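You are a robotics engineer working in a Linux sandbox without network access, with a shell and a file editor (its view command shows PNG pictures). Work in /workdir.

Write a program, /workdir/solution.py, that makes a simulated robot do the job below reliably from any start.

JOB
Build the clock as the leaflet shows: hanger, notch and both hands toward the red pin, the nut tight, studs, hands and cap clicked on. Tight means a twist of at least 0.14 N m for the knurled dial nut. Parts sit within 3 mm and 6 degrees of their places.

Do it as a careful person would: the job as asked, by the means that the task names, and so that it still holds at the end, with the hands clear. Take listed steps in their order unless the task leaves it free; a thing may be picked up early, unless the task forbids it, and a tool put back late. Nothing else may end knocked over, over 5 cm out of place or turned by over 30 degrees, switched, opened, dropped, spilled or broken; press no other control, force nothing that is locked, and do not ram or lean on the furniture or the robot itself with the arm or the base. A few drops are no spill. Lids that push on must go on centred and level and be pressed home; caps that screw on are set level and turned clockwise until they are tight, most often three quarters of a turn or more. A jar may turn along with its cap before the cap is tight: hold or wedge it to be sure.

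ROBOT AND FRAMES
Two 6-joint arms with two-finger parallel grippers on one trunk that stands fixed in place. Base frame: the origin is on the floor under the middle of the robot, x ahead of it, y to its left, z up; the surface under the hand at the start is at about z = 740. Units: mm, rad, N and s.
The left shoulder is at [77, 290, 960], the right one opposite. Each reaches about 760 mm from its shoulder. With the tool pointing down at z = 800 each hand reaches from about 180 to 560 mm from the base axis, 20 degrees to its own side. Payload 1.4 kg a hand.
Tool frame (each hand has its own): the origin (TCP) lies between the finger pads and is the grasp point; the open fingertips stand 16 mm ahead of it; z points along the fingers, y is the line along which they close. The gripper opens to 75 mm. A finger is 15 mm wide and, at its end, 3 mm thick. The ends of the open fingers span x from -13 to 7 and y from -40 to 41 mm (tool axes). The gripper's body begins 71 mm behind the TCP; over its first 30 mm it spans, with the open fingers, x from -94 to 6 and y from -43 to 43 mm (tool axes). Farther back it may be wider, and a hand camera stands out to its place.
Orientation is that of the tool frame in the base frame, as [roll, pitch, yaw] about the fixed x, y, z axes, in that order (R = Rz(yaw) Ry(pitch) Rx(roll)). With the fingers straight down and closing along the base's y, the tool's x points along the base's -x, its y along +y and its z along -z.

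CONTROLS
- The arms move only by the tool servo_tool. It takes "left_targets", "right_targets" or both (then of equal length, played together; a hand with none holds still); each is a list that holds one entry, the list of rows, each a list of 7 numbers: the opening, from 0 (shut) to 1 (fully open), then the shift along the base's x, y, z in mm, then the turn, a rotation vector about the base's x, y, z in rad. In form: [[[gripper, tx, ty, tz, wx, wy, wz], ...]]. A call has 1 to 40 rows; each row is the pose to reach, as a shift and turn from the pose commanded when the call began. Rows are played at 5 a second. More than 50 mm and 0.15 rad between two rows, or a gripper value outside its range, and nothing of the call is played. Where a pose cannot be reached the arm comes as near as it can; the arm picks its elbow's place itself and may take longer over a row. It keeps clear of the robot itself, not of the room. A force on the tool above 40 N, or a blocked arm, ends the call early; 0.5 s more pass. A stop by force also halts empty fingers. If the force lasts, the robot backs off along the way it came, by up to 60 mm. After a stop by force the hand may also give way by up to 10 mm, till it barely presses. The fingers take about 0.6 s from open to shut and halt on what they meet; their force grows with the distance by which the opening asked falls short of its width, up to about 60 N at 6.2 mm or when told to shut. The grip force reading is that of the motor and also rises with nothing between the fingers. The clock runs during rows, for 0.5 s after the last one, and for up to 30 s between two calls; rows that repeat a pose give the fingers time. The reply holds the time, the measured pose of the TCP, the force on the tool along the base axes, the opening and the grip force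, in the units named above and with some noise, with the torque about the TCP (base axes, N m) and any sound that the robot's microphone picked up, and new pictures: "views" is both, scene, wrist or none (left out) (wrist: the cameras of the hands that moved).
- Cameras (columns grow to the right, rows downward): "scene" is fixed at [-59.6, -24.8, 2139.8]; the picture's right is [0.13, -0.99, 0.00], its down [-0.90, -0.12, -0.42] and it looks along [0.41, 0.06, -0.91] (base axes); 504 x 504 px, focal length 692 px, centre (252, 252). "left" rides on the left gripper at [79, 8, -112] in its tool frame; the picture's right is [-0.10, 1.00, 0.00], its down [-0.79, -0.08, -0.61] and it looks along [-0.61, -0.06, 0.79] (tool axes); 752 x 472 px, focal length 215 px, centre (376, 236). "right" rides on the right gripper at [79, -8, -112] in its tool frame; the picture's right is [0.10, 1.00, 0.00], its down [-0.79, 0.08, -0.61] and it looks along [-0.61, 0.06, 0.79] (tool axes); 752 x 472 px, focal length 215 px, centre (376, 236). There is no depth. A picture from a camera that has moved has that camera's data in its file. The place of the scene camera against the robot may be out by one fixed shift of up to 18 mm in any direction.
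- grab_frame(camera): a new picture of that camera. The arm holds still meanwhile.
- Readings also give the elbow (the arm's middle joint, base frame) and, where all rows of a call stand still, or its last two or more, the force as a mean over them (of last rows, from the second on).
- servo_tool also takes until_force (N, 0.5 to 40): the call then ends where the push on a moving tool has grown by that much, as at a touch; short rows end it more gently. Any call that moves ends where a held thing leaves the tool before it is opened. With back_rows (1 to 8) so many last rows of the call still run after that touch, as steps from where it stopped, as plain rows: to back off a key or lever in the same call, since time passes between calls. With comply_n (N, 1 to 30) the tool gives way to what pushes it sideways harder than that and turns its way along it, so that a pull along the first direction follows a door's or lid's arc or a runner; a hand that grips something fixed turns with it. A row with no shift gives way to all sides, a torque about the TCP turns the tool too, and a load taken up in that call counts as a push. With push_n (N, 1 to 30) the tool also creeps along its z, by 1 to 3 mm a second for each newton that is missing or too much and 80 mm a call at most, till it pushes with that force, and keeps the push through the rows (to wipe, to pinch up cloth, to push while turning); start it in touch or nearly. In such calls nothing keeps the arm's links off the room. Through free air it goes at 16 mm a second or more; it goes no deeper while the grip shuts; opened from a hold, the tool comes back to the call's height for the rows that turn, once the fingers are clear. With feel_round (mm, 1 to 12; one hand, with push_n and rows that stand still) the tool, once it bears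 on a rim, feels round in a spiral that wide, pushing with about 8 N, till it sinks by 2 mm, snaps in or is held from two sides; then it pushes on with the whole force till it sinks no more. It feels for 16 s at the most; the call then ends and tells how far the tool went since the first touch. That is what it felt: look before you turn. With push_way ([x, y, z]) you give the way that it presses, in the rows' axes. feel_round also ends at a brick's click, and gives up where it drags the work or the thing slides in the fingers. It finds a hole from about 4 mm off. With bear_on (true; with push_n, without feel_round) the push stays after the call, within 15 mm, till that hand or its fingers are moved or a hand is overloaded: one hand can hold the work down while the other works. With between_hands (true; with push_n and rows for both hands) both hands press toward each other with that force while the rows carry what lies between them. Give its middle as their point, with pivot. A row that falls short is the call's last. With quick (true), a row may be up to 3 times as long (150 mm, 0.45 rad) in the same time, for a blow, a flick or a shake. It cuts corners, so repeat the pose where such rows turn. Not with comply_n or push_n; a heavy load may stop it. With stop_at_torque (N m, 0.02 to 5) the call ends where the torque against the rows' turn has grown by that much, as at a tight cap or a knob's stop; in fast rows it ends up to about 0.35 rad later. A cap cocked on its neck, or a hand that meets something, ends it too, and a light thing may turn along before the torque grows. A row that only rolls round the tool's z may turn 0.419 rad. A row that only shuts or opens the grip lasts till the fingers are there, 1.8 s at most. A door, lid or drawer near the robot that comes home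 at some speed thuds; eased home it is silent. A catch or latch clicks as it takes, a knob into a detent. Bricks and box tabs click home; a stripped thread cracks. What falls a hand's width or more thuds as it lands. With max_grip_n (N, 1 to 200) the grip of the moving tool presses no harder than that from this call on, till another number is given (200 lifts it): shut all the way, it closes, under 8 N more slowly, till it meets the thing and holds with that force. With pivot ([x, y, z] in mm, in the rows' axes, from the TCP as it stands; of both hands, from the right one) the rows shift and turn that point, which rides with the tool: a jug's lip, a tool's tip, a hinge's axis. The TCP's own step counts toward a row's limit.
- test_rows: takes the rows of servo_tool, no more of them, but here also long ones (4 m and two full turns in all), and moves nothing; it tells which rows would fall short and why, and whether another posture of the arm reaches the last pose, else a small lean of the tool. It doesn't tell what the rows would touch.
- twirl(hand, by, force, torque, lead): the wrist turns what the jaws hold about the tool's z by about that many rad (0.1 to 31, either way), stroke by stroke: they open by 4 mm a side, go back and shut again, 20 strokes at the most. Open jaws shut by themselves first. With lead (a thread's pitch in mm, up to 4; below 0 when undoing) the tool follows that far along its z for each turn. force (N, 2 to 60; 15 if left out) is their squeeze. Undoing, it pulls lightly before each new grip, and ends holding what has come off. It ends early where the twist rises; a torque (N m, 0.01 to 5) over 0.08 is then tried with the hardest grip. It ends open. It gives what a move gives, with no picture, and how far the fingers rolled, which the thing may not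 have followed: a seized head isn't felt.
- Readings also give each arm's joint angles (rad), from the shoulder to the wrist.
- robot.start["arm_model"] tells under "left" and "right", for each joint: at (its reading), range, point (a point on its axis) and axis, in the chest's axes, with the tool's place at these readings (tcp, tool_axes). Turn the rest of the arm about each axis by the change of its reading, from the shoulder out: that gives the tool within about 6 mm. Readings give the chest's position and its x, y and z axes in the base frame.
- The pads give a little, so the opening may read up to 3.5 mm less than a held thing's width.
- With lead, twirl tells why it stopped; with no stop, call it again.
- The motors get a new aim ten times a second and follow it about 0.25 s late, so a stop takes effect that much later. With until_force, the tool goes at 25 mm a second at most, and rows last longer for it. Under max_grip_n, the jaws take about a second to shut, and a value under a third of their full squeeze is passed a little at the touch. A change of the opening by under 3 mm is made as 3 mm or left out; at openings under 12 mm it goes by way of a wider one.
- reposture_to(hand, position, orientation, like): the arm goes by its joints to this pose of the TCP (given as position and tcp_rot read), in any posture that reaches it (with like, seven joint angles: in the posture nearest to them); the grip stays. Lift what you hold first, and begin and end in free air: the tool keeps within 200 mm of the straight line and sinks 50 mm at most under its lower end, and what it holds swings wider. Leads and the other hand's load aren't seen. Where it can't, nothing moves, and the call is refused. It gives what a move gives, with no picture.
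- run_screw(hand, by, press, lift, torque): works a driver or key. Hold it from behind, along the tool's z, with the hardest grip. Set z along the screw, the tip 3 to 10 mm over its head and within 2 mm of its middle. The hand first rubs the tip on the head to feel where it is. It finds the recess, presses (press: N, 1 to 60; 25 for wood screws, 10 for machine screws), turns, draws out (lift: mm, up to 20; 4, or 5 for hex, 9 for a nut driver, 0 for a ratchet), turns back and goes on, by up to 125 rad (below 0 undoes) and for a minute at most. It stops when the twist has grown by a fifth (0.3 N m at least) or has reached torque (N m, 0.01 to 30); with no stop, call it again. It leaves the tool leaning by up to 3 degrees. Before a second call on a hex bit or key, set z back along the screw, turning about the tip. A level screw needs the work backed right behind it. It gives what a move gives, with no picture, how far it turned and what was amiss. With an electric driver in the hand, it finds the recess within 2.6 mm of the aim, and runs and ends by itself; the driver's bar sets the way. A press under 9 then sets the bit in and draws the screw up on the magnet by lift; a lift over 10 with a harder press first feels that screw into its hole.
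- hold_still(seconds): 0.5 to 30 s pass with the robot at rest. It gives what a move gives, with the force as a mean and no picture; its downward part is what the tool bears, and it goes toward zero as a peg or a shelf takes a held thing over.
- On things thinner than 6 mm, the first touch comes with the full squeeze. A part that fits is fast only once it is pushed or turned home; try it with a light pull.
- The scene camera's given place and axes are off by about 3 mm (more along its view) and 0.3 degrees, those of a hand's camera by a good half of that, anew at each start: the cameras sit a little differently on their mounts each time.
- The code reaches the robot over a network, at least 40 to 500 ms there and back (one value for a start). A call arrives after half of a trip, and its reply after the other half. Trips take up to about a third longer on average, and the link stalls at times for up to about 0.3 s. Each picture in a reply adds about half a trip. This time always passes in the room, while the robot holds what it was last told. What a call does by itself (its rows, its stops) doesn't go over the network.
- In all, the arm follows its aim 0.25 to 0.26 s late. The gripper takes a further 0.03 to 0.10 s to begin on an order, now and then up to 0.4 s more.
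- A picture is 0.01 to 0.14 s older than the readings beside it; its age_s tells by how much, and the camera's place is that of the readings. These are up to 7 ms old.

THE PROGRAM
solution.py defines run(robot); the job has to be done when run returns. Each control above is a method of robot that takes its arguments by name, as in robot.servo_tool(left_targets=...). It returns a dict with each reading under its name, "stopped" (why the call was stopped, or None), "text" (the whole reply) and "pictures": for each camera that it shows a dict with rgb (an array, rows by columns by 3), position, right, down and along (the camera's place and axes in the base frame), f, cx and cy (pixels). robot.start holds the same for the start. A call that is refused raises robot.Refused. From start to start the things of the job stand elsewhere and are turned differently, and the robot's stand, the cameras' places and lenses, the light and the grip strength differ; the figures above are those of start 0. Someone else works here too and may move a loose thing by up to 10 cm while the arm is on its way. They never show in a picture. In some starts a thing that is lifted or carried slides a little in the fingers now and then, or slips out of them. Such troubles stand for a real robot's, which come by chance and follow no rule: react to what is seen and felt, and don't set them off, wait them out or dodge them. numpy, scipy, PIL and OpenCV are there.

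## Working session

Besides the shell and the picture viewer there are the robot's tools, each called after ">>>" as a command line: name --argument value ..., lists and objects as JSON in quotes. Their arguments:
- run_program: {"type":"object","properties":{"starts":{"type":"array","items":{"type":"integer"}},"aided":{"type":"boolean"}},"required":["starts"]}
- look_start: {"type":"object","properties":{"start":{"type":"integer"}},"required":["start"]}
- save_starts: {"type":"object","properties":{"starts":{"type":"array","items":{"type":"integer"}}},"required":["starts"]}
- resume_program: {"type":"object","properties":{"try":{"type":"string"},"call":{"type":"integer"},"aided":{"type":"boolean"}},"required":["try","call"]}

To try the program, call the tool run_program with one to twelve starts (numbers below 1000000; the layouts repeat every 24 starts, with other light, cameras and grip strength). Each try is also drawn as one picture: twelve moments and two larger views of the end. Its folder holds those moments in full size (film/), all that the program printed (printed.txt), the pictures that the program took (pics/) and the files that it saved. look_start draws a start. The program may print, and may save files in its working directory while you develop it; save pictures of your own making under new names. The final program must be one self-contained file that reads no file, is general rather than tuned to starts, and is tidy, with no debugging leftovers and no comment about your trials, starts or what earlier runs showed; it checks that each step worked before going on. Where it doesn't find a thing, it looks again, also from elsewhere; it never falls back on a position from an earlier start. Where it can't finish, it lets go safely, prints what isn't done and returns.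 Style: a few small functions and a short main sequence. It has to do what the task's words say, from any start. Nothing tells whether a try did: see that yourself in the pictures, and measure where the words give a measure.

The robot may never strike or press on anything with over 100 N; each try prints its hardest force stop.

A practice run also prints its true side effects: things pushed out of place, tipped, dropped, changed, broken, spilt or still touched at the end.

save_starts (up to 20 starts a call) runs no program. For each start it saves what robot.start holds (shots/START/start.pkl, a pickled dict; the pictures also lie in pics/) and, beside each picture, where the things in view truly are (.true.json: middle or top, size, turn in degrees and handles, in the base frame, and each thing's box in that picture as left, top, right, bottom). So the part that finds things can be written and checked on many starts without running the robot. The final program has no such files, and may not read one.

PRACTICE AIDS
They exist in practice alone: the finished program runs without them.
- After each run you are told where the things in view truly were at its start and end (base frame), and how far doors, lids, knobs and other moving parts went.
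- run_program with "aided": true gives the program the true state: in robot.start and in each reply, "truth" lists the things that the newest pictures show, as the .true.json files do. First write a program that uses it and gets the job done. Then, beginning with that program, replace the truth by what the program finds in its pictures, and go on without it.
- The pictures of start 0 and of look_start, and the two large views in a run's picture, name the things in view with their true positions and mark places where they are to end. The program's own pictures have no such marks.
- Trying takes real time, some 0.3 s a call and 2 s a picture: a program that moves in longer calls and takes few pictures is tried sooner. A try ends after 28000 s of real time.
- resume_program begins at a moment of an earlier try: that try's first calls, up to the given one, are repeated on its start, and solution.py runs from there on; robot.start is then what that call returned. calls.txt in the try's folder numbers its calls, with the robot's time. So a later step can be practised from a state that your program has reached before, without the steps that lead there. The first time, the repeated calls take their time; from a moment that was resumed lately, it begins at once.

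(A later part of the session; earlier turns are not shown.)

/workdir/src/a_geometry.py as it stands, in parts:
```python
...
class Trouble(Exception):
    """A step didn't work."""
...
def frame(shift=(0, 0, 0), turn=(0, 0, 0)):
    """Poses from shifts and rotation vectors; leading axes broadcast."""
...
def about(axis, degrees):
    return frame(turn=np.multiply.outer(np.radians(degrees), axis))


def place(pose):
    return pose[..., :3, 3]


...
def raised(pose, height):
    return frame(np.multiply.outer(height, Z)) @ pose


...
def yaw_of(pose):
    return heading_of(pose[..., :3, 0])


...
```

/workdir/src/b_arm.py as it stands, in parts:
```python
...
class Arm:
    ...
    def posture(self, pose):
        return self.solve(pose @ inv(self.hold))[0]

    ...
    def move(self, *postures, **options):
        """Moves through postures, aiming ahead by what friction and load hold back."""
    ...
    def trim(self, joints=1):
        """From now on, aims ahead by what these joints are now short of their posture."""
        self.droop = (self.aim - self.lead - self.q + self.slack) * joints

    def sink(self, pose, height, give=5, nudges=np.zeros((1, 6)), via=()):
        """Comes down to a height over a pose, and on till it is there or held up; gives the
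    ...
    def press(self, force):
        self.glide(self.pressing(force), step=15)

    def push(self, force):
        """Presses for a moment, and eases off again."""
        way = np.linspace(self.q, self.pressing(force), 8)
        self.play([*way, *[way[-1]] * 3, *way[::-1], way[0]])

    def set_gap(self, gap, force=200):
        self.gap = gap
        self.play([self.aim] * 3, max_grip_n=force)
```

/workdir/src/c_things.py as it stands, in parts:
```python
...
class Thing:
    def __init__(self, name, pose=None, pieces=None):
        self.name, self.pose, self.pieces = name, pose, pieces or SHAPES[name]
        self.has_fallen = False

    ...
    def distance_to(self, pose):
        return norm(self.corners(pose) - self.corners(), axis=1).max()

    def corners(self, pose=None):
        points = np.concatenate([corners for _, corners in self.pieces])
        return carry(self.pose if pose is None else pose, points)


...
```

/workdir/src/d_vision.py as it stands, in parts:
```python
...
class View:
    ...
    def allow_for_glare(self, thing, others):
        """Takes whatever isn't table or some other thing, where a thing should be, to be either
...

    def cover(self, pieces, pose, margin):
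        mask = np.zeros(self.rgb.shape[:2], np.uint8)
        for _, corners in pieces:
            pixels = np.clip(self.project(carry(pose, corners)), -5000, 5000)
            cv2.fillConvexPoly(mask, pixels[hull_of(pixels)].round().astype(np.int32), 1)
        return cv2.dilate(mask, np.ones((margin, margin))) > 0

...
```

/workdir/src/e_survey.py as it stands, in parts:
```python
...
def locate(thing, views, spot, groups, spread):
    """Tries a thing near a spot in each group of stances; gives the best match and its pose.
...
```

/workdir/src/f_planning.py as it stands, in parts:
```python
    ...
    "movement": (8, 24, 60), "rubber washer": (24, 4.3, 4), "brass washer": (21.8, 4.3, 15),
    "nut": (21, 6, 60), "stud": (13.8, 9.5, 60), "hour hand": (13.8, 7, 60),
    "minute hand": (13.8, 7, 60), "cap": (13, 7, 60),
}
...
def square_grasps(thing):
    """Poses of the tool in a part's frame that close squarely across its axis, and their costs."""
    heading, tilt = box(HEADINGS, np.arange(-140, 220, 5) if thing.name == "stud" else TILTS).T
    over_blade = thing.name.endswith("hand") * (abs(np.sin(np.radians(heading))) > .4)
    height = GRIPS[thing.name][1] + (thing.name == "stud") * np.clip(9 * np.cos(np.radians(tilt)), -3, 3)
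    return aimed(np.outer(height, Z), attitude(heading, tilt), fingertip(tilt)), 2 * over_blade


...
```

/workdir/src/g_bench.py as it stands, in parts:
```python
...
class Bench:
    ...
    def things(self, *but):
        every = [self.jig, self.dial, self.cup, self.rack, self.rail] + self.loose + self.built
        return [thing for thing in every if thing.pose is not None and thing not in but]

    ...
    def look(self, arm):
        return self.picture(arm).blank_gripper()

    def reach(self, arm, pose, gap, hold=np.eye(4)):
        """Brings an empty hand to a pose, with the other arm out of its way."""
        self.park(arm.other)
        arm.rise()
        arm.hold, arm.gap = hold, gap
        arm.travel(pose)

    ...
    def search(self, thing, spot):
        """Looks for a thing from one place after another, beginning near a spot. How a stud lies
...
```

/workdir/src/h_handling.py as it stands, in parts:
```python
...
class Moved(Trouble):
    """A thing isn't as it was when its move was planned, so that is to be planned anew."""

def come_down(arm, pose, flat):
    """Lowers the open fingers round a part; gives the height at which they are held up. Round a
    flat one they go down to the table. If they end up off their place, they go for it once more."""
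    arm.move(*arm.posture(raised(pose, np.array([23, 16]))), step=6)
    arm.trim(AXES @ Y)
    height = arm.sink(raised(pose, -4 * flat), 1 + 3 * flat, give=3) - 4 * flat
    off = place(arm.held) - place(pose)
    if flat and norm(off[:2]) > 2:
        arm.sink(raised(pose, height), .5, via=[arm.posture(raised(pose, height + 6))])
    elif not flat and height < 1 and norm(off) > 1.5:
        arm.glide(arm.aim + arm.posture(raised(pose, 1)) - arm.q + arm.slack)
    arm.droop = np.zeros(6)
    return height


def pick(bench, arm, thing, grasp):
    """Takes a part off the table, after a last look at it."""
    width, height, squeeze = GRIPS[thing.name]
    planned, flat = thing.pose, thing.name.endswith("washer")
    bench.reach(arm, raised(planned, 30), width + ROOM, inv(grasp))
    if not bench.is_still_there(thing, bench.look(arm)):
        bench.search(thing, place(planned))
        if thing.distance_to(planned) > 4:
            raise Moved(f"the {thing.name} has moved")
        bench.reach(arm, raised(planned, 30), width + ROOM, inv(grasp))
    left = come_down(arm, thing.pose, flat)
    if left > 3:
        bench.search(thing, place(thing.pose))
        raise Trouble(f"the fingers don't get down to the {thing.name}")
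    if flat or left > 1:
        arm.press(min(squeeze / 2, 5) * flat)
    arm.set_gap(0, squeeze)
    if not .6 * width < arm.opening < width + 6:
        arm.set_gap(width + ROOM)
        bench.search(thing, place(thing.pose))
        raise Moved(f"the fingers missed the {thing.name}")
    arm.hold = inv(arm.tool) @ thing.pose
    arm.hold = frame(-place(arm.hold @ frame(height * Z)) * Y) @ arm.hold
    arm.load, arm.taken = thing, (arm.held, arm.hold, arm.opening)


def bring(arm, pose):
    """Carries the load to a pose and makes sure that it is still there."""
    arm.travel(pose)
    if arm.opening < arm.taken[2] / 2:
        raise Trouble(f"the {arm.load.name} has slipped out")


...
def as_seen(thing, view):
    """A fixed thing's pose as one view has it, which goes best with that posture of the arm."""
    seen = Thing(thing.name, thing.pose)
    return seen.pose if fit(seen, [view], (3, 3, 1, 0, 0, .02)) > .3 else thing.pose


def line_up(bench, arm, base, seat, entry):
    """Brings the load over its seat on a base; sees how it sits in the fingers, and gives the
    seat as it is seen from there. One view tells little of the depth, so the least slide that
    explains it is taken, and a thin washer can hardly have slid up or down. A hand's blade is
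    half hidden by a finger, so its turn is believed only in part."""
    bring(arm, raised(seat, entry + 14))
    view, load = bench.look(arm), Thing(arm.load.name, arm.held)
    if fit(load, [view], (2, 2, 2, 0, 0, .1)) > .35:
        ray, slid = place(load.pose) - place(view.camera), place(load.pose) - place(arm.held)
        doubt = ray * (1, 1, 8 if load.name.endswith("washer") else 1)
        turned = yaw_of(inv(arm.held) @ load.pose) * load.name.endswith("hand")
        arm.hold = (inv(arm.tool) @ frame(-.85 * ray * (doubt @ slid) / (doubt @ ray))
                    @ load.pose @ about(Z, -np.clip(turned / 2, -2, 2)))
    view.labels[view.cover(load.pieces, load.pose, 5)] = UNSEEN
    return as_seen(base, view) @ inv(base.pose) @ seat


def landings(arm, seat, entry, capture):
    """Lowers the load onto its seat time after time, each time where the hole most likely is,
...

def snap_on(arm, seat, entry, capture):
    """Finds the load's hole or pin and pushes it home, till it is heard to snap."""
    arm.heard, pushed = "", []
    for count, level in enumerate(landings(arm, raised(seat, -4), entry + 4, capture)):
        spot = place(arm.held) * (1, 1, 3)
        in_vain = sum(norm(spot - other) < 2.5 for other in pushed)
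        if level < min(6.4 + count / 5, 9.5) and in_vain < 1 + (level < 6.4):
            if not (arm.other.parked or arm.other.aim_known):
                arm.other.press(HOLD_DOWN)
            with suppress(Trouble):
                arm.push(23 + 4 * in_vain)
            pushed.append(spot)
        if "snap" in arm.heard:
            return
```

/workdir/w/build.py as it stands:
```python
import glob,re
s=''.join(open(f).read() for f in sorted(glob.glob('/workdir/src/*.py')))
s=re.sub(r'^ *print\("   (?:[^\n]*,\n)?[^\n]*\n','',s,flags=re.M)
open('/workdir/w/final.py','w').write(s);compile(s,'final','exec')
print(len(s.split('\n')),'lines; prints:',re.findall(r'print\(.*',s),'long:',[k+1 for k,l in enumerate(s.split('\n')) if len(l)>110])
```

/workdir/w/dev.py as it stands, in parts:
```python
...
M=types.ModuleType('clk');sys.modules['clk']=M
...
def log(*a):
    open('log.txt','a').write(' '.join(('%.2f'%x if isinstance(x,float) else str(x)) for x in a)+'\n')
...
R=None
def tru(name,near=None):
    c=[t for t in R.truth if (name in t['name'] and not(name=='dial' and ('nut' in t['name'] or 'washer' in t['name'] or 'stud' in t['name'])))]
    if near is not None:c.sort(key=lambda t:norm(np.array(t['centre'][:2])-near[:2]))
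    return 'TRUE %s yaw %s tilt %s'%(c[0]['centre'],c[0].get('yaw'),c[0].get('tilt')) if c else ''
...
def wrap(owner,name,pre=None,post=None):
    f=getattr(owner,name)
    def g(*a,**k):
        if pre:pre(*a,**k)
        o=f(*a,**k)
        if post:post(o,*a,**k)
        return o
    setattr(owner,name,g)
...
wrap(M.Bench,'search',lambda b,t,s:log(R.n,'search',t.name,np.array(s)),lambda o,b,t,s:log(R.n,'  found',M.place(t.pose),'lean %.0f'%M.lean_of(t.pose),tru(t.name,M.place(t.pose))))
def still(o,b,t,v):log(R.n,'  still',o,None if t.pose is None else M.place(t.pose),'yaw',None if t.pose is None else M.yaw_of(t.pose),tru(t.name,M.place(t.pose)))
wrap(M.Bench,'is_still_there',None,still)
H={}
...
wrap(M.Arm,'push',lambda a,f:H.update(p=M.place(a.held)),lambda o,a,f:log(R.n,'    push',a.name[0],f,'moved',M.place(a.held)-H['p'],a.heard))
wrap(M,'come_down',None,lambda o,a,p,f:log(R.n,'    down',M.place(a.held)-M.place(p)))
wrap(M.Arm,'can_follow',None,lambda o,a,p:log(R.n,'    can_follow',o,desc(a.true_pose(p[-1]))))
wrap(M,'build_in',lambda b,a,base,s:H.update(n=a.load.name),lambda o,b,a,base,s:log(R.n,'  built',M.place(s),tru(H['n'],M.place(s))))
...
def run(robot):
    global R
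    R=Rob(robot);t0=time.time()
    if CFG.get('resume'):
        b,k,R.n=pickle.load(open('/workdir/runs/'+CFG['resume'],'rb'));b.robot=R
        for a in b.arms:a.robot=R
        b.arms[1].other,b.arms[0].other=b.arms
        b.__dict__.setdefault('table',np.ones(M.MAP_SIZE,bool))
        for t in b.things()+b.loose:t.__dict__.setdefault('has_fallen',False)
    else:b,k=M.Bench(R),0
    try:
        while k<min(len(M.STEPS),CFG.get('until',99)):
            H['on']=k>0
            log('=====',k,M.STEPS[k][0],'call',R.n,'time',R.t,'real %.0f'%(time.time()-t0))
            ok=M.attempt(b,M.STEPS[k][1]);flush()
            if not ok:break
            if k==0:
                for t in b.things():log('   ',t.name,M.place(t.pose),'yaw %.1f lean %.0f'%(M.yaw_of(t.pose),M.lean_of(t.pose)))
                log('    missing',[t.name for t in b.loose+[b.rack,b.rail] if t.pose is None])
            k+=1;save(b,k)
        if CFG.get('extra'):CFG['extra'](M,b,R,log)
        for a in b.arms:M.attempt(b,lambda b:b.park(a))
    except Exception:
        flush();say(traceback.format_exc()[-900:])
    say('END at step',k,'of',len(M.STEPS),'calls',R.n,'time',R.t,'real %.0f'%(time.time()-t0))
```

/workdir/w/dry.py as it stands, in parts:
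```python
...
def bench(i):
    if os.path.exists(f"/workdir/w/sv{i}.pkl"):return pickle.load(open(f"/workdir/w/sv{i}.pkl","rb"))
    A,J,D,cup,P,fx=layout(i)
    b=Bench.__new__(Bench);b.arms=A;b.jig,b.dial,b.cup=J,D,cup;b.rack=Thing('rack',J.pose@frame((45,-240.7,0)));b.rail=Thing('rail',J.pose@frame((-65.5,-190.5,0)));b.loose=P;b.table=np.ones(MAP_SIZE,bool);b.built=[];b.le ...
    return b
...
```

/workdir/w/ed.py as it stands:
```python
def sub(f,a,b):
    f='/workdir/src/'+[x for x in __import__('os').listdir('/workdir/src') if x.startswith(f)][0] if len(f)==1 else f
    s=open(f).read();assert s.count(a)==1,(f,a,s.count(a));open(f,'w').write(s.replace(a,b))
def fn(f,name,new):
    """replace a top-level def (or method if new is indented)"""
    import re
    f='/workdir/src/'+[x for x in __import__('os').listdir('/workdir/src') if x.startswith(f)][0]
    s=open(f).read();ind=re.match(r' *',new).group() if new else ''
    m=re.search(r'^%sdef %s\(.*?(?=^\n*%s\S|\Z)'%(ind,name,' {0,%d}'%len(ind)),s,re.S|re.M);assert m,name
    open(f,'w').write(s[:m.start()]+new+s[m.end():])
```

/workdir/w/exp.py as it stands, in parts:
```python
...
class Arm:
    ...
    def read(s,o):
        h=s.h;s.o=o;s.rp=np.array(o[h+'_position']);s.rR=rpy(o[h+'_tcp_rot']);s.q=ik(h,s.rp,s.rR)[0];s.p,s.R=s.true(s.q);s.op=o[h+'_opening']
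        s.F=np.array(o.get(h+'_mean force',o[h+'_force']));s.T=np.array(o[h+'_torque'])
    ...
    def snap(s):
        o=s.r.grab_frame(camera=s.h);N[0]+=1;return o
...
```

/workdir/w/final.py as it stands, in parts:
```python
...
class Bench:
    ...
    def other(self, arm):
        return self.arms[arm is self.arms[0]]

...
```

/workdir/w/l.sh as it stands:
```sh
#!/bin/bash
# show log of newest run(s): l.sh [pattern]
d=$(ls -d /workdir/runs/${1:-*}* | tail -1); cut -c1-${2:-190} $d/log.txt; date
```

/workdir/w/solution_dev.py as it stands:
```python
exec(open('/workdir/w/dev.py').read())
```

```bash
cd /workdir; w/l.sh 081 150 | grep -v sink
```

```text
RESULT A 
 [[-0.6 -1.3 -1.1 -1.1 -1.6 -1.5 -1.8 -1.1]
 [-1.4  2.4  0.4 -0.9 -0.6  0.8 -0.1 -1.4]
 [-0.8 -1.8 -0.6 -0.6 -2.2 -1.1 -1.3 -1. ]
 [-1.1 -0.5 -1.1 -0.3 -0.8  0.2  2.4 -0.4]
 [-1.1  1.8 -0.8 -1.1 -1.   0.1  2.3 -1.4]
 [-0.1 -1.   0.4  0.2 -0.4  0.4 -0.9  0.5]] 
RESULT rms [1.3 1.2 1.3 1.1 1.3 0.6]
RESULT B 
 [[-2.1 -0.8 -0.5 -0.7 -1.7 -0.8 -1.6 -0.4]
 [-0.3  2.1 -0.4 -1.6  0.9  0.6  0.4 -1.5]
 [-1.  -0.3 -1.1 -1.7 -1.5 -1.3 -0.5 -0.9]
 [ 0.   1.6 -0.7 -2.4  1.2 -0.5 -1.1 -3.3]
 [ 0.7 -3.5 -0.2  0.8 -2.1  0.3 -0.3  0.9]
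 [-0.5 -0.2  0.5  0.4 -1.7  0.2 -0.9 -1.6]] 
RESULT rms [1.2 1.2 1.1 1.7 1.5 0.9]
RESULT C 
 [[-1.  -0.8 -0.9  0.4 -1.3 -0.7 -0.1  0.1]
 [-0.2  2.  -0.8 -1.2 -0.6  0.5  0.3 -1.4]
 [-0.6 -1.2 -0.2  0.5 -0.4 -0.6 -1.5 -0.8]
 [ 0.2 -0.3 -1.6 -0.6  0.6  0.3 -0.5 -0. ]
 [-0.1 -0.4  0.  -1.4 -2.3  0.3  0.2 -1.3]
 [-0.6  0.6 -0.3 -0.9  0.5 -0.6 -0.4 -0.2]] 
RESULT rms [0.8 1.  0.8 0.7 1.1 0.5]
RESULT D 
 [[-2.2  0.5  0.3 -0.2 -1.2 -0.1  0.3  0.8]
 [-0.4  1.  -1.3 -1.7 -0.7  1.1  0.6 -1.2]
 [-1.9 -0.8  0.6  0.2 -2.3 -0.7 -1.3 -2.2]
 [ 1.1 -1.9 -2.5  0.8  0.9  0.1 -1.  -0.9]
 [-0.8  0.6 -0.  -2.  -2.5  1.1  0.2 -1.7]
 [-0.3 -2.5 -0.8 -0.3 -0.1  0.5  0.1 -0.7]] 
RESULT rms [1.  1.1 1.5 1.3 1.4 1. ]
## END at step 2 of 15 calls 245 time 625.50 real 147
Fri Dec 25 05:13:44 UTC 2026
```

```bash
cd /workdir; python3 - <<'E'
exec(open('w/ed.py').read())
sub('f','np.clip(9 * np.cos(np.radians(tilt)), -3, 3)','np.clip(9 * np.cos(np.radians(tilt)), -4.5, 4.2)')
sub('f','"hour hand": (13.8, 7, 60)','"hour hand": (13.8, 7.5, 60)')
sub('f','"minute hand": (13.8, 7, 60), "cap": (13, 7, 60)','"minute hand": (13.8, 7.5, 60), "cap": (13, 7.8, 60)')
fn('h','come_down','''def come_down(arm, pose, flat):
    """Lowers the open fingers round a part; gives the height at which they are held up. Round a
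    flat one they go down to the table, and land once more if they have slid along it."""
    arm.move(*arm.posture(raised(pose, np.array([23, 16]))), step=6)
    arm.trim(AXES @ Y)
    height = arm.sink(raised(pose, -4 * flat), 1 + 3 * flat, give=3) - 4 * flat
    if flat and norm((place(arm.held) - place(pose))[:2]) > 2:
        arm.sink(raised(pose, height), .5, via=[arm.posture(raised(pose, height + 6))])
    arm.droop = np.zeros(6)
    return height
''')
fn('h','pick','''def pick(bench, arm, thing, grasp):
    """Takes a part off the table, after a last look at it. The fingers close gently at first, so
    that they don't flick away a part that they only just touch."""
    width, height, squeeze = GRIPS[thing.name]
    planned, flat = thing.pose, thing.name.endswith("washer")
    bench.reach(arm, raised(planned, 30), width + ROOM, inv(grasp))
    pose = bench.seen_close(thing, bench.look(arm))
    if pose is None:
        bench.search(thing, place(planned))
        if thing.distance_to(planned) > 4:
            raise Moved(f"the {thing.name} has moved")
        pose = thing.pose
        bench.reach(arm, raised(planned, 30), width + ROOM, inv(grasp))
    left = come_down(arm, raised(pose, thing.take_higher), flat)
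    if left > 3:
        bench.search(thing, place(pose))
        raise Trouble(f"the fingers don't get down to the {thing.name}")
    if flat or left > 1:
        arm.press(min(squeeze / 2, 5) * flat)
    for force in (10, squeeze) if squeeze > 20 else (squeeze,):
        arm.set_gap(0, force)
    if not .6 * width < arm.opening < width + 6:
        arm.set_gap(width + ROOM)
        bench.search(thing, place(pose))
        raise Moved(f"the fingers missed the {thing.name}")
    arm.hold = inv(arm.tool) @ pose
    arm.hold = frame(-place(arm.hold @ frame(height * Z)) * Y) @ arm.hold
    arm.load, arm.taken = thing, (arm.held, arm.hold, arm.opening)
''')
fn('g','is_still_there','''    def seen_close(self, thing, view):
        """A thing's pose as a close view has it, which goes best with that posture of the arm;
        None if the view doesn't show it where it was."""
        near = [other for other in self.things(thing)
                if norm(other.corners() - place(thing.pose), axis=1).min() < 90]
        view.allow_for_glare(thing, near)
        stance = frame(-place(thing.pose)) @ thing.pose
        match, pose = locate(thing, [view], place(thing.pose), [stance[None]], 4)
        if match > .45 and thing.distance_to(pose) < 10:
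            return view.least_change(thing.pose, pose, 5)
''')
sub('d','''    def cover(self, pieces''','''    def least_change(self, expected, seen, firmness):
        """One view tells little of the depth, so a pose as seen is slid along its ray toward the
        expected one, whose height is surer than its place by that firmness."""
        ray, change = place(seen) - place(self.camera), place(seen) - place(expected)
        doubt = ray * (1, 1, firmness)
        return frame(-.85 * ray * (doubt @ change) / (doubt @ ray)) @ seen

    def cover(self, pieces''')
fn('h','line_up','''def line_up(bench, arm, base, seat, entry):
    """Brings the load over its seat on a base; sees how it sits in the fingers, and gives the
    seat as it is seen from there. A thin washer can hardly have slid up or down. A hand's blade
    is half hidden by a finger, so its turn is believed only in part."""
    bring(arm, raised(seat, entry + 14))
    view, load = bench.look(arm), Thing(arm.load.name, arm.held)
    if fit(load, [view], (2, 2, 2, 0, 0, .1)) > .35:
        pose = view.least_change(arm.held, load.pose, 8 if load.name.endswith("washer") else 1)
        turned = yaw_of(inv(arm.held) @ pose) * load.name.endswith("hand")
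        arm.hold = inv(arm.tool) @ pose @ about(Z, -np.clip(turned / 2, -2, 2))
    view.labels[view.cover(load.pieces, load.pose, 5)] = UNSEEN
    return as_seen(base, view) @ inv(base.pose) @ seat
''')
fn('h','snap_on','''def snap_on(arm, seat, entry, capture):
    """Finds the load's hole or pin and pushes it home, till it is heard to snap. A stud that is
    well down and still doesn't sits so deep in the fingers that they bear on the dial."""
    arm.heard, pushed, deep_pushes = "", [], 0
    for count, level in enumerate(landings(arm, raised(seat, -4), entry + 4, capture)):
        spot, is_deep = place(arm.held) * (1, 1, 3), level < 6.4
        in_vain = sum(norm(spot - other) < 2.5 for other in pushed)
        if level < min(6.4 + count / 5, 9.5) and in_vain < 1 + is_deep:
            if not (arm.other.parked or arm.other.aim_known):
                arm.other.press(HOLD_DOWN)
            with suppress(Trouble):
                arm.push(23 + 4 * in_vain)
            pushed.append(spot)
            deep_pushes += is_deep
        if "snap" in arm.heard:
            return
        if arm.load.name == "stud" and deep_pushes > 1:
            arm.load.take_higher = 1.5 if level > 2 else 2.5
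            raise Trouble("the stud doesn't click")
''')
sub('c','self.has_fallen = False','self.has_fallen, self.take_higher = False, 0')
sub('/workdir/w/dev.py',"""def still(o,b,t,v):log(R.n,'  still',o,None if t.pose is None else M.place(t.pose),'yaw',None if t.pose is None else M.yaw_of(t.pose),tru(t.name,M.place(t.pose)))
wrap(M.Bench,'is_still_there',None,still)""","""def still(o,b,t,v):log(R.n,'  still',o is not None,None if o is None else M.place(o),'yaw',None if o is None else M.yaw_of(o),tru(t.name,M.place(t.pose)))
wrap(M.Bench,'seen_close',None,still)""")
sub('/workdir/w/dev.py',"t.__dict__.setdefault('has_fallen',False)","t.__dict__.setdefault('has_fallen',False);t.__dict__.setdefault('take_higher',0)")
sub('/workdir/w/dev.py',"\nwrap(M,'come_down',None,lambda o,a,p,f:log(R.n,'    down',M.place(a.held)-M.place(p)))","")
E
grep -n "is_still_there" src/*.py w/*.py | head; ls runs/080_start25/ck*; grep ===== runs/080_start25/log.txt
```

```text
w/final.py:1151:    def is_still_there(self, thing, view):
w/final.py:1196:    if not bench.is_still_there(thing, bench.look(arm)):
runs/080_start25/ck1.pkl
runs/080_start25/ck10.pkl
runs/080_start25/ck11.pkl
runs/080_start25/ck2.pkl
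runs/080_start25/ck3.pkl
runs/080_start25/ck4.pkl
runs/080_start25/ck5.pkl
runs/080_start25/ck6.pkl
runs/080_start25/ck7.pkl
runs/080_start25/ck8.pkl
runs/080_start25/ck9.pkl
===== 0 finding the parts call 0 time 0 real 0
===== 1 making room call 71 time 158.80 real 156
===== 2 the movement call 71 time 158.80 real 165
===== 3 the rubber washer call 90 time 235.40 real 199
===== 4 the dial call 111 time 276.10 real 223
===== 5 the brass washer call 139 time 347.70 real 262
===== 6 the nut call 161 time 394.90 real 293
===== 7 tightening the nut call 187 time 455.90 real 334
===== 8 stud 1 call 270 time 809.50 real 684
===== 9 stud 2 call 375 time 1178.90 real 1146
===== 10 stud 3 call 466 time 1515.00 real 1512
===== 11 stud 4 call 558 time 1833.90 real 1889
```

```bash
cd /workdir; python3 - <<'E'
exec(open('w/ed.py').read())
sub('h','arm.load.take_higher = 1.5 if level > 2 else 2.5','arm.load.take_higher += 1.5')
E
echo 'until=99;tries=3' > w/cfg.py; python3 w/build.py; cat w/s.sh
```

```text
1686 lines; prints: ['print(things, margin=0):', 'print(others)', 'print(trouble)', 'print("Not done: " + ", ".join(name for name, _ in to_do) if to_do else "The clock is built.")'] long: []
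#!/bin/bash
# short log
d=$(ls -d /workdir/runs/${1:-*}* | tail -1); grep -v "^    [a-z ]* \[\|press\|stroke 0.0\|None snap\|can_follow True\|line_up" $d/log.txt | sed 's/  */ /g; s/ F \[.*//; s/\[ /[/g' | cut -c1-${2:-150}; date
```

>>> run_program --starts '[50]' --aided true

```text
start 50: the program ran to its end; ended at 1461 s after 482 calls; force stops 0; side effects: none; picture: runs/082_start50/film.png
truly, at the start (base frame, mm): clock movement middle [382.0, 207.0, 769.0], turned -147.0 degrees; poured dial middle [575.0, 235.0, 795.0], turned -125.0 degrees; rubber washer middle [405.0, -72.0, 741.0], turned -155.0 degrees; brass washer middle [354.0, -180.0, 741.0], turned -173.0 degrees; knurled dial nut middle [743.0, -293.0, 744.0], turned -12.0 degrees; hour stud middle [492.0, -200.0, 747.0], turned -72.0 degrees; hour stud middle [392.0, -348.0, 747.0], turned -153.0 degrees; short hour hand middle [494.0, 274.0, 744.0], turned 88.0 degrees; long minute hand middle [645.0, 122.0, 744.0], turned 137.0 degrees; centre cap middle [537.0, -195.0, 745.0], turned 151.0 degrees
truly, at the end (base frame, mm): poured dial middle [519.0, 0.0, 792.0], turned -90.0 degrees; knurled dial nut middle [520.0, 0.0, 801.0], turned -25.0 degrees; hour stud middle [519.0, 66.0, 797.0], turned -71.0 degrees; hour stud middle [519.0, -66.0, 797.0], turned -112.0 degrees; hour stud middle [585.0, -1.0, 797.0], turned -83.0 degrees; hour stud middle [453.0, 0.0, 797.0], turned -125.0 degrees; short hour hand middle [539.0, 0.0, 812.0], turned -88.0 degrees; long minute hand middle [552.0, -1.0, 820.0], turned -92.0 degrees; centre cap middle [520.0, 0.0, 830.0], turned -178.0 degrees
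the right arm stopped: stopped in row 11 (right hand): the held thing left the tool; the commanded pose is now the measured one
END at step 15 of 15 calls 482 time 1461.1 real 1048
```

```bash
cd /workdir; w/l.sh 082 170 | grep -v "twist\|stroke\|can_follow\|press \|gap " | sed -n '/===== 1/,$p'
```

```text
===== 1 making room call 70 time 168.30 real 137
===== 2 the movement call 70 time 168.30 real 146
70 pick left movement [374.7 218.5 740. ] lean 0 [373.1 222.2 777. ] h-66 t30 r0
73   still True [376.9 218.6 740.1] yaw -56.08 TRUE [382.0, 207.0, 769.0] yaw -147.0 tilt 0
76     sink l [-1.6 -0.5 -0.6] F [0.4, -0.2, 1.1]
78   picked, opening 6.20 tool off [ 0.7 -0.2 -0.7]
78 line_up left [515.2   3.  806.2] h-10 t30 r-0 spare 51
81   hold change [ 0.7 -0.2  0.7] 0.2 deg seat change [ 1.   0.9 -0.6] held [518.3   3.1 793.7] TRUE [529.0, 0.0, 823.0] yaw -90.0 tilt 0
##    movement [-0.  -0.7 -0.1]
##    built_in movement 0.44 [ 1.6 -0.5 -0.8] 0.28
90   built [519.6   2.2 770. ] TRUE [531.0, 0.0, 799.0] yaw -90.0 tilt 0
===== 3 the rubber washer call 90 time 251.60 real 178
91 pick right rubber washer [404.7 -69.9 740. ] lean 0 [401.1 -72.  757.3] h30 t30 r0
94   still True [407.5 -70.1 740.5] yaw 0.00 TRUE [405.0, -72.0, 741.0] yaw -155.0 tilt 0
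97     sink r [-1.7 -1.8  4.9] F [-3.5, -2.5, 6.3]
99     sink r [1.1 0.3 0.2] F [-1.5, -0.9, 3.4]
101   picked, opening 21.10 tool off [ 3.6 -0.4  1.2]
101 line_up right [516.9  -0.1 808.1] h40 t30 r0 spare 55
104   hold change [ 0.3  0.9 -0.4] -0.0 deg seat change [-0.   0.3 -0.7] held [519.9   2.3 842.3] TRUE [520.0, -1.0, 844.0] yaw -163.0 tilt 0
111     sink r [ 0.1 -0.9  0.3] F [0.7, 0.4, 0.7]
##    built_in rubber washer 0.44 [-0.6 -1.3  0.7] -0.00
114   built [519.6   2.2 786. ] TRUE [520.0, -1.0, 787.0] yaw -162.0 tilt 0
===== 4 the dial call 114 time 308.30 real 204
##    dial 0.64 [575.9 237.8 792.7]
##    dial in hand 0.74 [-1.2 -0.3 -2.4] [-0.3  0.3 -0.3] off [-2.5 -2.7 66.9] [-0.6  1.8 -0.5]
##    dial in hand 0.71 [-0.3  0.7  0.3] [ 0.3 -0.1  0.2] off [ 0.4 -1.4 56.2] [ 0.5 -0.2  0.3]
139     sink r [ 2.1 -0.1 11.2] F [-1.1, -0.4, 1.6]
144     sink r [ 0.1  2.5 -0.2] F [-0.8, -0.1, -0.6]
##    dial on 0.74 [-1.6  1.4  1.5] [-0.   0.1  0.6]
===== 5 the brass washer call 147 time 393.10 real 250
148 pick right brass washer [ 354.5 -179.3  740. ] lean 0 [ 350.7 -180.7  757.3] h20 t30 r0
151   still True [ 357.8 -177.7  740.8] yaw 0.00 TRUE [354.0, -180.0, 741.0] yaw -173.0 tilt 0
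154     sink r [-1.9  1.6  4.9] F [-3.0, -0.7, 12.4]
155     sink r [-2.4  0.8  0.3] F [-1.1, -0.1, 2.5]
157   picked, opening 19.50 tool off [-0.   2.1  1.4]
157 line_up right [513.6  -1.4 817. ] h30 t29 r0 spare 55
   !! 158 stopped in row 11 (right hand): the held thing left the tool; the commanded pose is now the measured one None 
## the right arm stopped: stopped in row 11 (right hand): the held thing left the tool; the commanded pose is now the measured one
162 search brass washer [ 357.3 -175.8  867.8]
164   found [ 358.9 -182.3  740. ] lean 0 TRUE [359.0, -183.0, 741.0] yaw -170.0 tilt 0
164 pick right brass washer [ 358.9 -182.3  740. ] lean 0 [ 355.1 -183.7  757.3] h20 t30 r0
167   still True [ 362.2 -181.4  740.7] yaw 0.00 TRUE [359.0, -183.0, 741.0] yaw -170.0 tilt 0
170     sink r [0.1 1.7 4.9] F [-3.4, -0.9, 10.5]
172   picked, opening 19.50 tool off [2.5 2.5 1.7]
172 line_up right [515.9  -0.  817.3] h30 t30 r0 spare 56
175   hold change [2.9 1.4 0.5] 0.0 deg seat change [-0.4 -2.2 -0. ] held [521.3   3.4 842. ] TRUE [520.0, 1.0, 844.0] yaw -172.0 tilt 2
181     sink r [ 2.3  1.  -1.5] F [0.7, 0.8, 0.5]
##    built_in brass washer 0.83 [ 1.5  0.4 -0.6] -0.00
184   built [519.6   2.2 795. ] TRUE [520.0, -1.0, 796.0] yaw -172.0 tilt 0
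===== 6 the nut call 184 time 476.90 real 289
185 pick right nut [ 744.2 -290.2  740. ] lean 0 [ 735.9 -290.2  756.8] h0 t50 r0
187   still True [ 743.2 -288.9  739.7] yaw 0.00 TRUE [743.0, -293.0, 744.0] yaw -12.0 tilt 0
192     sink r [ 1.1 -1.  -0.9] F [-3.7, -0.4, 0.5]
194   picked, opening 19.50 tool off [ 2.2  0.2 -1.1]
194 line_up right [515.3  -0.3 816.5] h30 t50 r-0 spare 136
197   hold change [ 1.   0.3 -0.2] -0.0 deg seat change [ 0.3 -2.   0.1] held [516.8   2.2 840.5] TRUE [516.0, 0.0, 845.0] yaw 17.0 tilt 1
202     sink r [2.  0.9 5.3] F [-0.9, 0.2, 2.7]
206     sink r [0.7 0.6 1.4] F [-1.5, -0.5, 2.7]
##    built_in nut 0.41 [0.5 0.2 0.3] -0.00
209   built [519.6   2.2 802.5] TRUE [520.0, -1.0, 807.0] yaw 18.0 tilt 0
===== 7 tightening the nut call 209 time 532.40 real 330
   !! 282 stopped in row 20 (left hand): the torque grew by the amount asked; the commanded pose is now the measured one None 
===== 8 stud 1 call 291 time 902.00 real 630
294 pick left stud [ 492.1 -197.8  740. ] lean 0 [ 486.8 -191.5  764.5] h-50 t50 r0
296   still True [ 491.7 -197.7  739.9] yaw 0.00 TRUE [492.0, -200.0, 747.0] yaw -72.0 tilt 0
300     sink l [ 1.9 -3.8  0.3] F [6.4, -7.3, -2.9]
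302   picked, opening 12.20 tool off [ 1.7 -3.9 -0.7]
302 line_up left [516.9  71.2 813.9] h-50 t51 r-0 spare 159
305   hold change [-0.2 -0.2  0.8] 0.0 deg seat change [ 0.  -0.3  0.7] held [519.   67.4 809.6] TRUE [520.0, 66.0, 816.0] yaw -71.0 tilt 2
308     sink r [-0.4  2.6 13.2] F [-0.2, -0.3, 4.3]
312     sink l [ 1.4 -0.   4.3] F [-2.5, 1.2, 4.8]
   !! 313 None snap 
313     push l 23 moved [-0.4  0.2 -0.8] snap
314   built [519.3  68.4 790. ]
===== 9 stud 2 call 314 time 957.40 real 674
316 pick right stud [ 740.2 -241.5  740. ] lean 0 [ 731.6 -244.6  763.8] h20 t55 r0
319   still True [ 739.7 -240.2  740. ] yaw 0.00 TRUE [739.0, -244.0, 747.0] yaw -104.0 tilt 0
322     sink r [ 3.9 -1.2 -0.2] F [-3.5, 0.3, 0.4]
324   picked, opening 11.70 tool off [ 4.8  0.1 -0.8]
324 line_up right [582.2  -0.5 813. ] h40 t56 r-0 spare 96
327   hold change [-0.  0.  0.] 0.0 deg seat change [-0.2  0.3  0. ] held [584.3   1.8 808.4] TRUE [585.0, -1.0, 816.0] yaw -83.0 tilt 1
330     sink l [ 6.3 -5.4 14.7] F [-0.3, -0.1, 1.7]
333     sink r [1.  0.6 7.3] F [-3.1, -2.2, 4.5]
334     sink r [4.  4.1 9. ] F [-0.9, -0.9, 2.3]
336     sink r [4.5 3.8 8.7] F [-2.5, -1.7, 2.2]
338     sink r [3.1 3.3 8.7] F [-2.6, -0.6, 2.5]
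340     sink r [1.8 3.8 8.6] F [-1.3, 0.1, 4.0]
342     sink r [0.3 0.7 4.4] F [-2.8, -1.9, 3.2]
   !! 343 None snap 
343     push r 23 moved [-0.1  0.2  0. ] snap
344   built [585.8   2.4 790. ]
===== 10 stud 3 call 344 time 1061.90 real 788
346 pick right stud [ 688.4 -252.8  740. ] lean 0 [ 682.1 -252.8  765.8] h0 t40 r0
349   still True [ 688.1 -252.7  739.9] yaw 0.00 TRUE [687.0, -255.0, 747.0] yaw -155.0 tilt 0
351     sink r [-0.4 -1.2 -1.2] F [-1.3, 0.0, 0.1]
353   picked, opening 12.50 tool off [ 1.2 -1.3 -1.4]
353 line_up right [449.3  -0.5 814.5] h30 t40 r0 spare 149
356   hold change [0.3 0.  0.7] 0.0 deg seat change [ 1.6 -0.3  0.4] held [451.8   2.7 808.4] TRUE [451.0, 2.0, 815.0] yaw -124.0 tilt 3
359     sink l [ 0.4 -2.6 13.7] F [0.5, -0.5, 4.3]
362     sink r [-0.7  1.   5. ] F [-2.3, -1.2, 5.1]
   !! 363 None snap 
363     push r 23 moved [-0.4  0.4 -0.5] snap
364   built [453.4   1.9 790. ]
===== 11 stud 4 call 364 time 1122.70 real 836
366 pick right stud [ 392.7 -347.4  740. ] lean 0 [ 388.7 -346.6  766.7] h-10 t30 r0
369   still True [ 396.1 -347.5  740.6] yaw 0.00 TRUE [392.0, -348.0, 747.0] yaw -153.0 tilt 0
371     sink r [-1.1 -1.2  0.5] F [-0.4, -0.3, 0.7]
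373   picked, opening 12.20 tool off [ 1.1 -0.8 -0.6]
373 line_up right [514.6 -67.2 815.5] h30 t30 r0 spare 88
376   hold change [0.6 0.6 0.6] 0.0 deg seat change [0.1 0.  0.2] held [517.6 -61.9 809.4] TRUE [517.0, -65.0, 817.0] yaw -112.0 tilt 3
379     sink l [ 2.8 -2.6 14.6] F [-0.8, 0.5, 2.3]
381     sink r [0.5 3.3 8.4] F [-0.9, 0.4, 2.3]
384     sink r [1.7 1.5 3.7] F [0.4, -0.5, 4.9]
   !! 385 None snap 
385     push r 23 moved [-0.6  0.4 -0.7] snap
386   built [519.8 -64.  790. ]
===== 12 the hour hand call 386 time 1190.50 real 896
388 pick left hour hand [512.8 275.9 740. ] lean 0 [506.5 276.1 759.6] h-2 t40 r0
391   still False None yaw None TRUE [561.0, 308.0, 744.0] yaw 88.0 tilt 0
391 search hour hand [512.8 275.9 740. ]
394   found [579.5 309.9 740. ] lean 0 TRUE [561.0, 308.0, 744.0] yaw 88.0 tilt 0
394 pick left hour hand [579.5 309.9 740. ] lean 0 [579.2 308.2 761. ] h78 t20 r0
397   still False None yaw None TRUE [561.0, 308.0, 744.0] yaw 88.0 tilt 0
397 search hour hand [579.5 309.9 740. ]
400   found [580.1 310.8 740. ] lean 0 TRUE [561.0, 308.0, 744.0] yaw 88.0 tilt 0
403     sink l [-0.2  0.1 -0.1] F [0.7, -0.1, 0.8]
405   picked, opening 12.50 tool off [ 0.3  0.3 -0.1]
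405 put_down left [300.   0. 740.] lean 0 [299.4   1.2 760.9] h-60 t20 r-0
409     sink l [-0.6  0.2  4.5] F [-0.5, 0.5, 4.8]
411 pick right hour hand [299.4   0.2 740. ] lean 0 [297.4  -3.3 760.5] h60 t30 r0
415   still True [302.6   1.5 740.5] yaw 41.98 TRUE [315.0, 11.0, 744.0] yaw -48.0 tilt 0
418     sink r [ 0.6 -0.6 -0.3] F [-0.4, 0.4, 0.9]
420   picked, opening 12.20 tool off [4.  1.2 0.1]
420 line_up right [516.    0.8 828.1] h20 t30 r0 spare 50
423   hold change [0.7 0.2 0.8] -0.6 deg seat change [-0.4  0.4 -0. ] held [518.7   0.8 842. ] TRUE [538.0, -2.0, 846.0] yaw -89.0 tilt 0
428     sink r [1.5 0.3 4.3] F [2.2, 2.0, 4.0]
   !! 429 None snap 
429     push r 23 moved [-0.3 -0.7 -0.4] snap
430   built [519.6   2.2 808. ]
===== 13 the minute hand call 430 time 1310.50 real 959
431 pick left minute hand [667.3 148.8 740. ] lean 0 [661.  149.1 759.6] h-3 t40 r0
434   still True [665.9 150.3 739.6] yaw -130.37 TRUE [645.0, 122.0, 744.0] yaw 137.0 tilt 0
437     sink l [ 0.2 -1.  -0.9] F [-0.7, 0.1, 0.9]
439   picked, opening 12.70 tool off [-0.3 -0.1 -2.1]
439 put_down left [300.   0. 740.] lean 0 [301.8   4.9 757.8] h-110 t41 r-0
443     sink l [-2.1 -0.9  4.8] F [-0.2, 1.5, 4.2]
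445 pick right minute hand [297.4  -1.1 740. ] lean 0 [300.1  -4.2 760.5] h130 t30 r0
449   still True [296.2   0.1 740.3] yaw 118.64 TRUE [281.0, 26.0, 744.0] yaw 28.0 tilt 0
452     sink r [-1.1 -0.3 -0.4] F [-1.0, -1.1, 1.5]
454   picked, opening 12.50 tool off [-1.5  2.  -1.2]
454 line_up right [516.4   1.6 835. ] h10 t30 r-0 spare 43
457   hold change [ 0.7 -0.2  0.8] 0.2 deg seat change [-0.5 -0.1 -0.2] held [519.8   3.  843.2] TRUE [552.0, 0.0, 848.0] yaw -91.0 tilt 1
461     sink r [0.9 0.4 4.5] F [-0.6, 0.1, 3.7]
   !! 462 None snap 
462     push r 23 moved [-0.4 -0.3 -0.6] snap
463   built [519.6   2.2 816. ]
===== 14 the cap call 463 time 1402.00 real 1007
464 pick right cap [ 537.4 -192.7  740. ] lean 0 [ 531.1 -192.7  759.9] h0 t40 r0
466   still True [ 539.4 -192.8  740.5] yaw 0.00 TRUE [537.0, -195.0, 745.0] yaw 151.0 tilt 0
468     sink r [-1.7 -1.6  0.5] F [-0.2, 0.9, 1.3]
470   picked, opening 11.70 tool off [-0.3 -1.8 -0.6]
470 line_up right [512.2  -2.1 843.3] h30 t40 r-0 spare 94
473   hold change [0.7 0.  0.3] 0.0 deg seat change [-0.3 -0.1 -0. ] held [519.3   1.2 841.7] TRUE [519.0, -1.0, 848.0] yaw -177.0 tilt 0
474     sink r [1.6 1.2 7.2] F [-1.0, -1.0, 2.1]
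476     sink r [2.8 2.7 6.9] F [-0.2, -0.5, 3.3]
478     sink r [ 1.1 -0.   4.3] F [-0.6, -0.4, 2.3]
   !! 479 None snap 
479     push r 23 moved [-0.6  0.1 -0.1] snap
480   built [519.6   2.2 824.5]
## END at step 15 of 15 calls 482 time 1461.10 real 1048
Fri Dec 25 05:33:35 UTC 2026
```

```bash
cd /workdir && cat w/cfg.py && cat w/solution_dev.py && wc -l src/*.py && ls | tail -20 && cat w/s.sh w/l.sh
```

```text
until=99;tries=3
exec(open('/workdir/w/dev.py').read())
  157 src/a_geometry.py
  183 src/b_arm.py
   76 src/c_things.py
  242 src/d_vision.py
  201 src/e_survey.py
  154 src/f_planning.py
  154 src/g_bench.py
  213 src/h_handling.py
  313 src/i_steps.py
 1693 total
pics
runs
shots
solution.py
src
start0
w
#!/bin/bash
# short log
d=$(ls -d /workdir/runs/${1:-*}* | tail -1); grep -v "^    [a-z ]* \[\|press\|stroke 0.0\|None snap\|can_follow True\|line_up" $d/log.txt | sed 's/  */ /g; s/ F \[.*//; s/\[ /[/g' | cut -c1-${2:-150}; date
#!/bin/bash
# show log of newest run(s): l.sh [pattern]
d=$(ls -d /workdir/runs/${1:-*}* | tail -1); cut -c1-${2:-190} $d/log.txt; date
```

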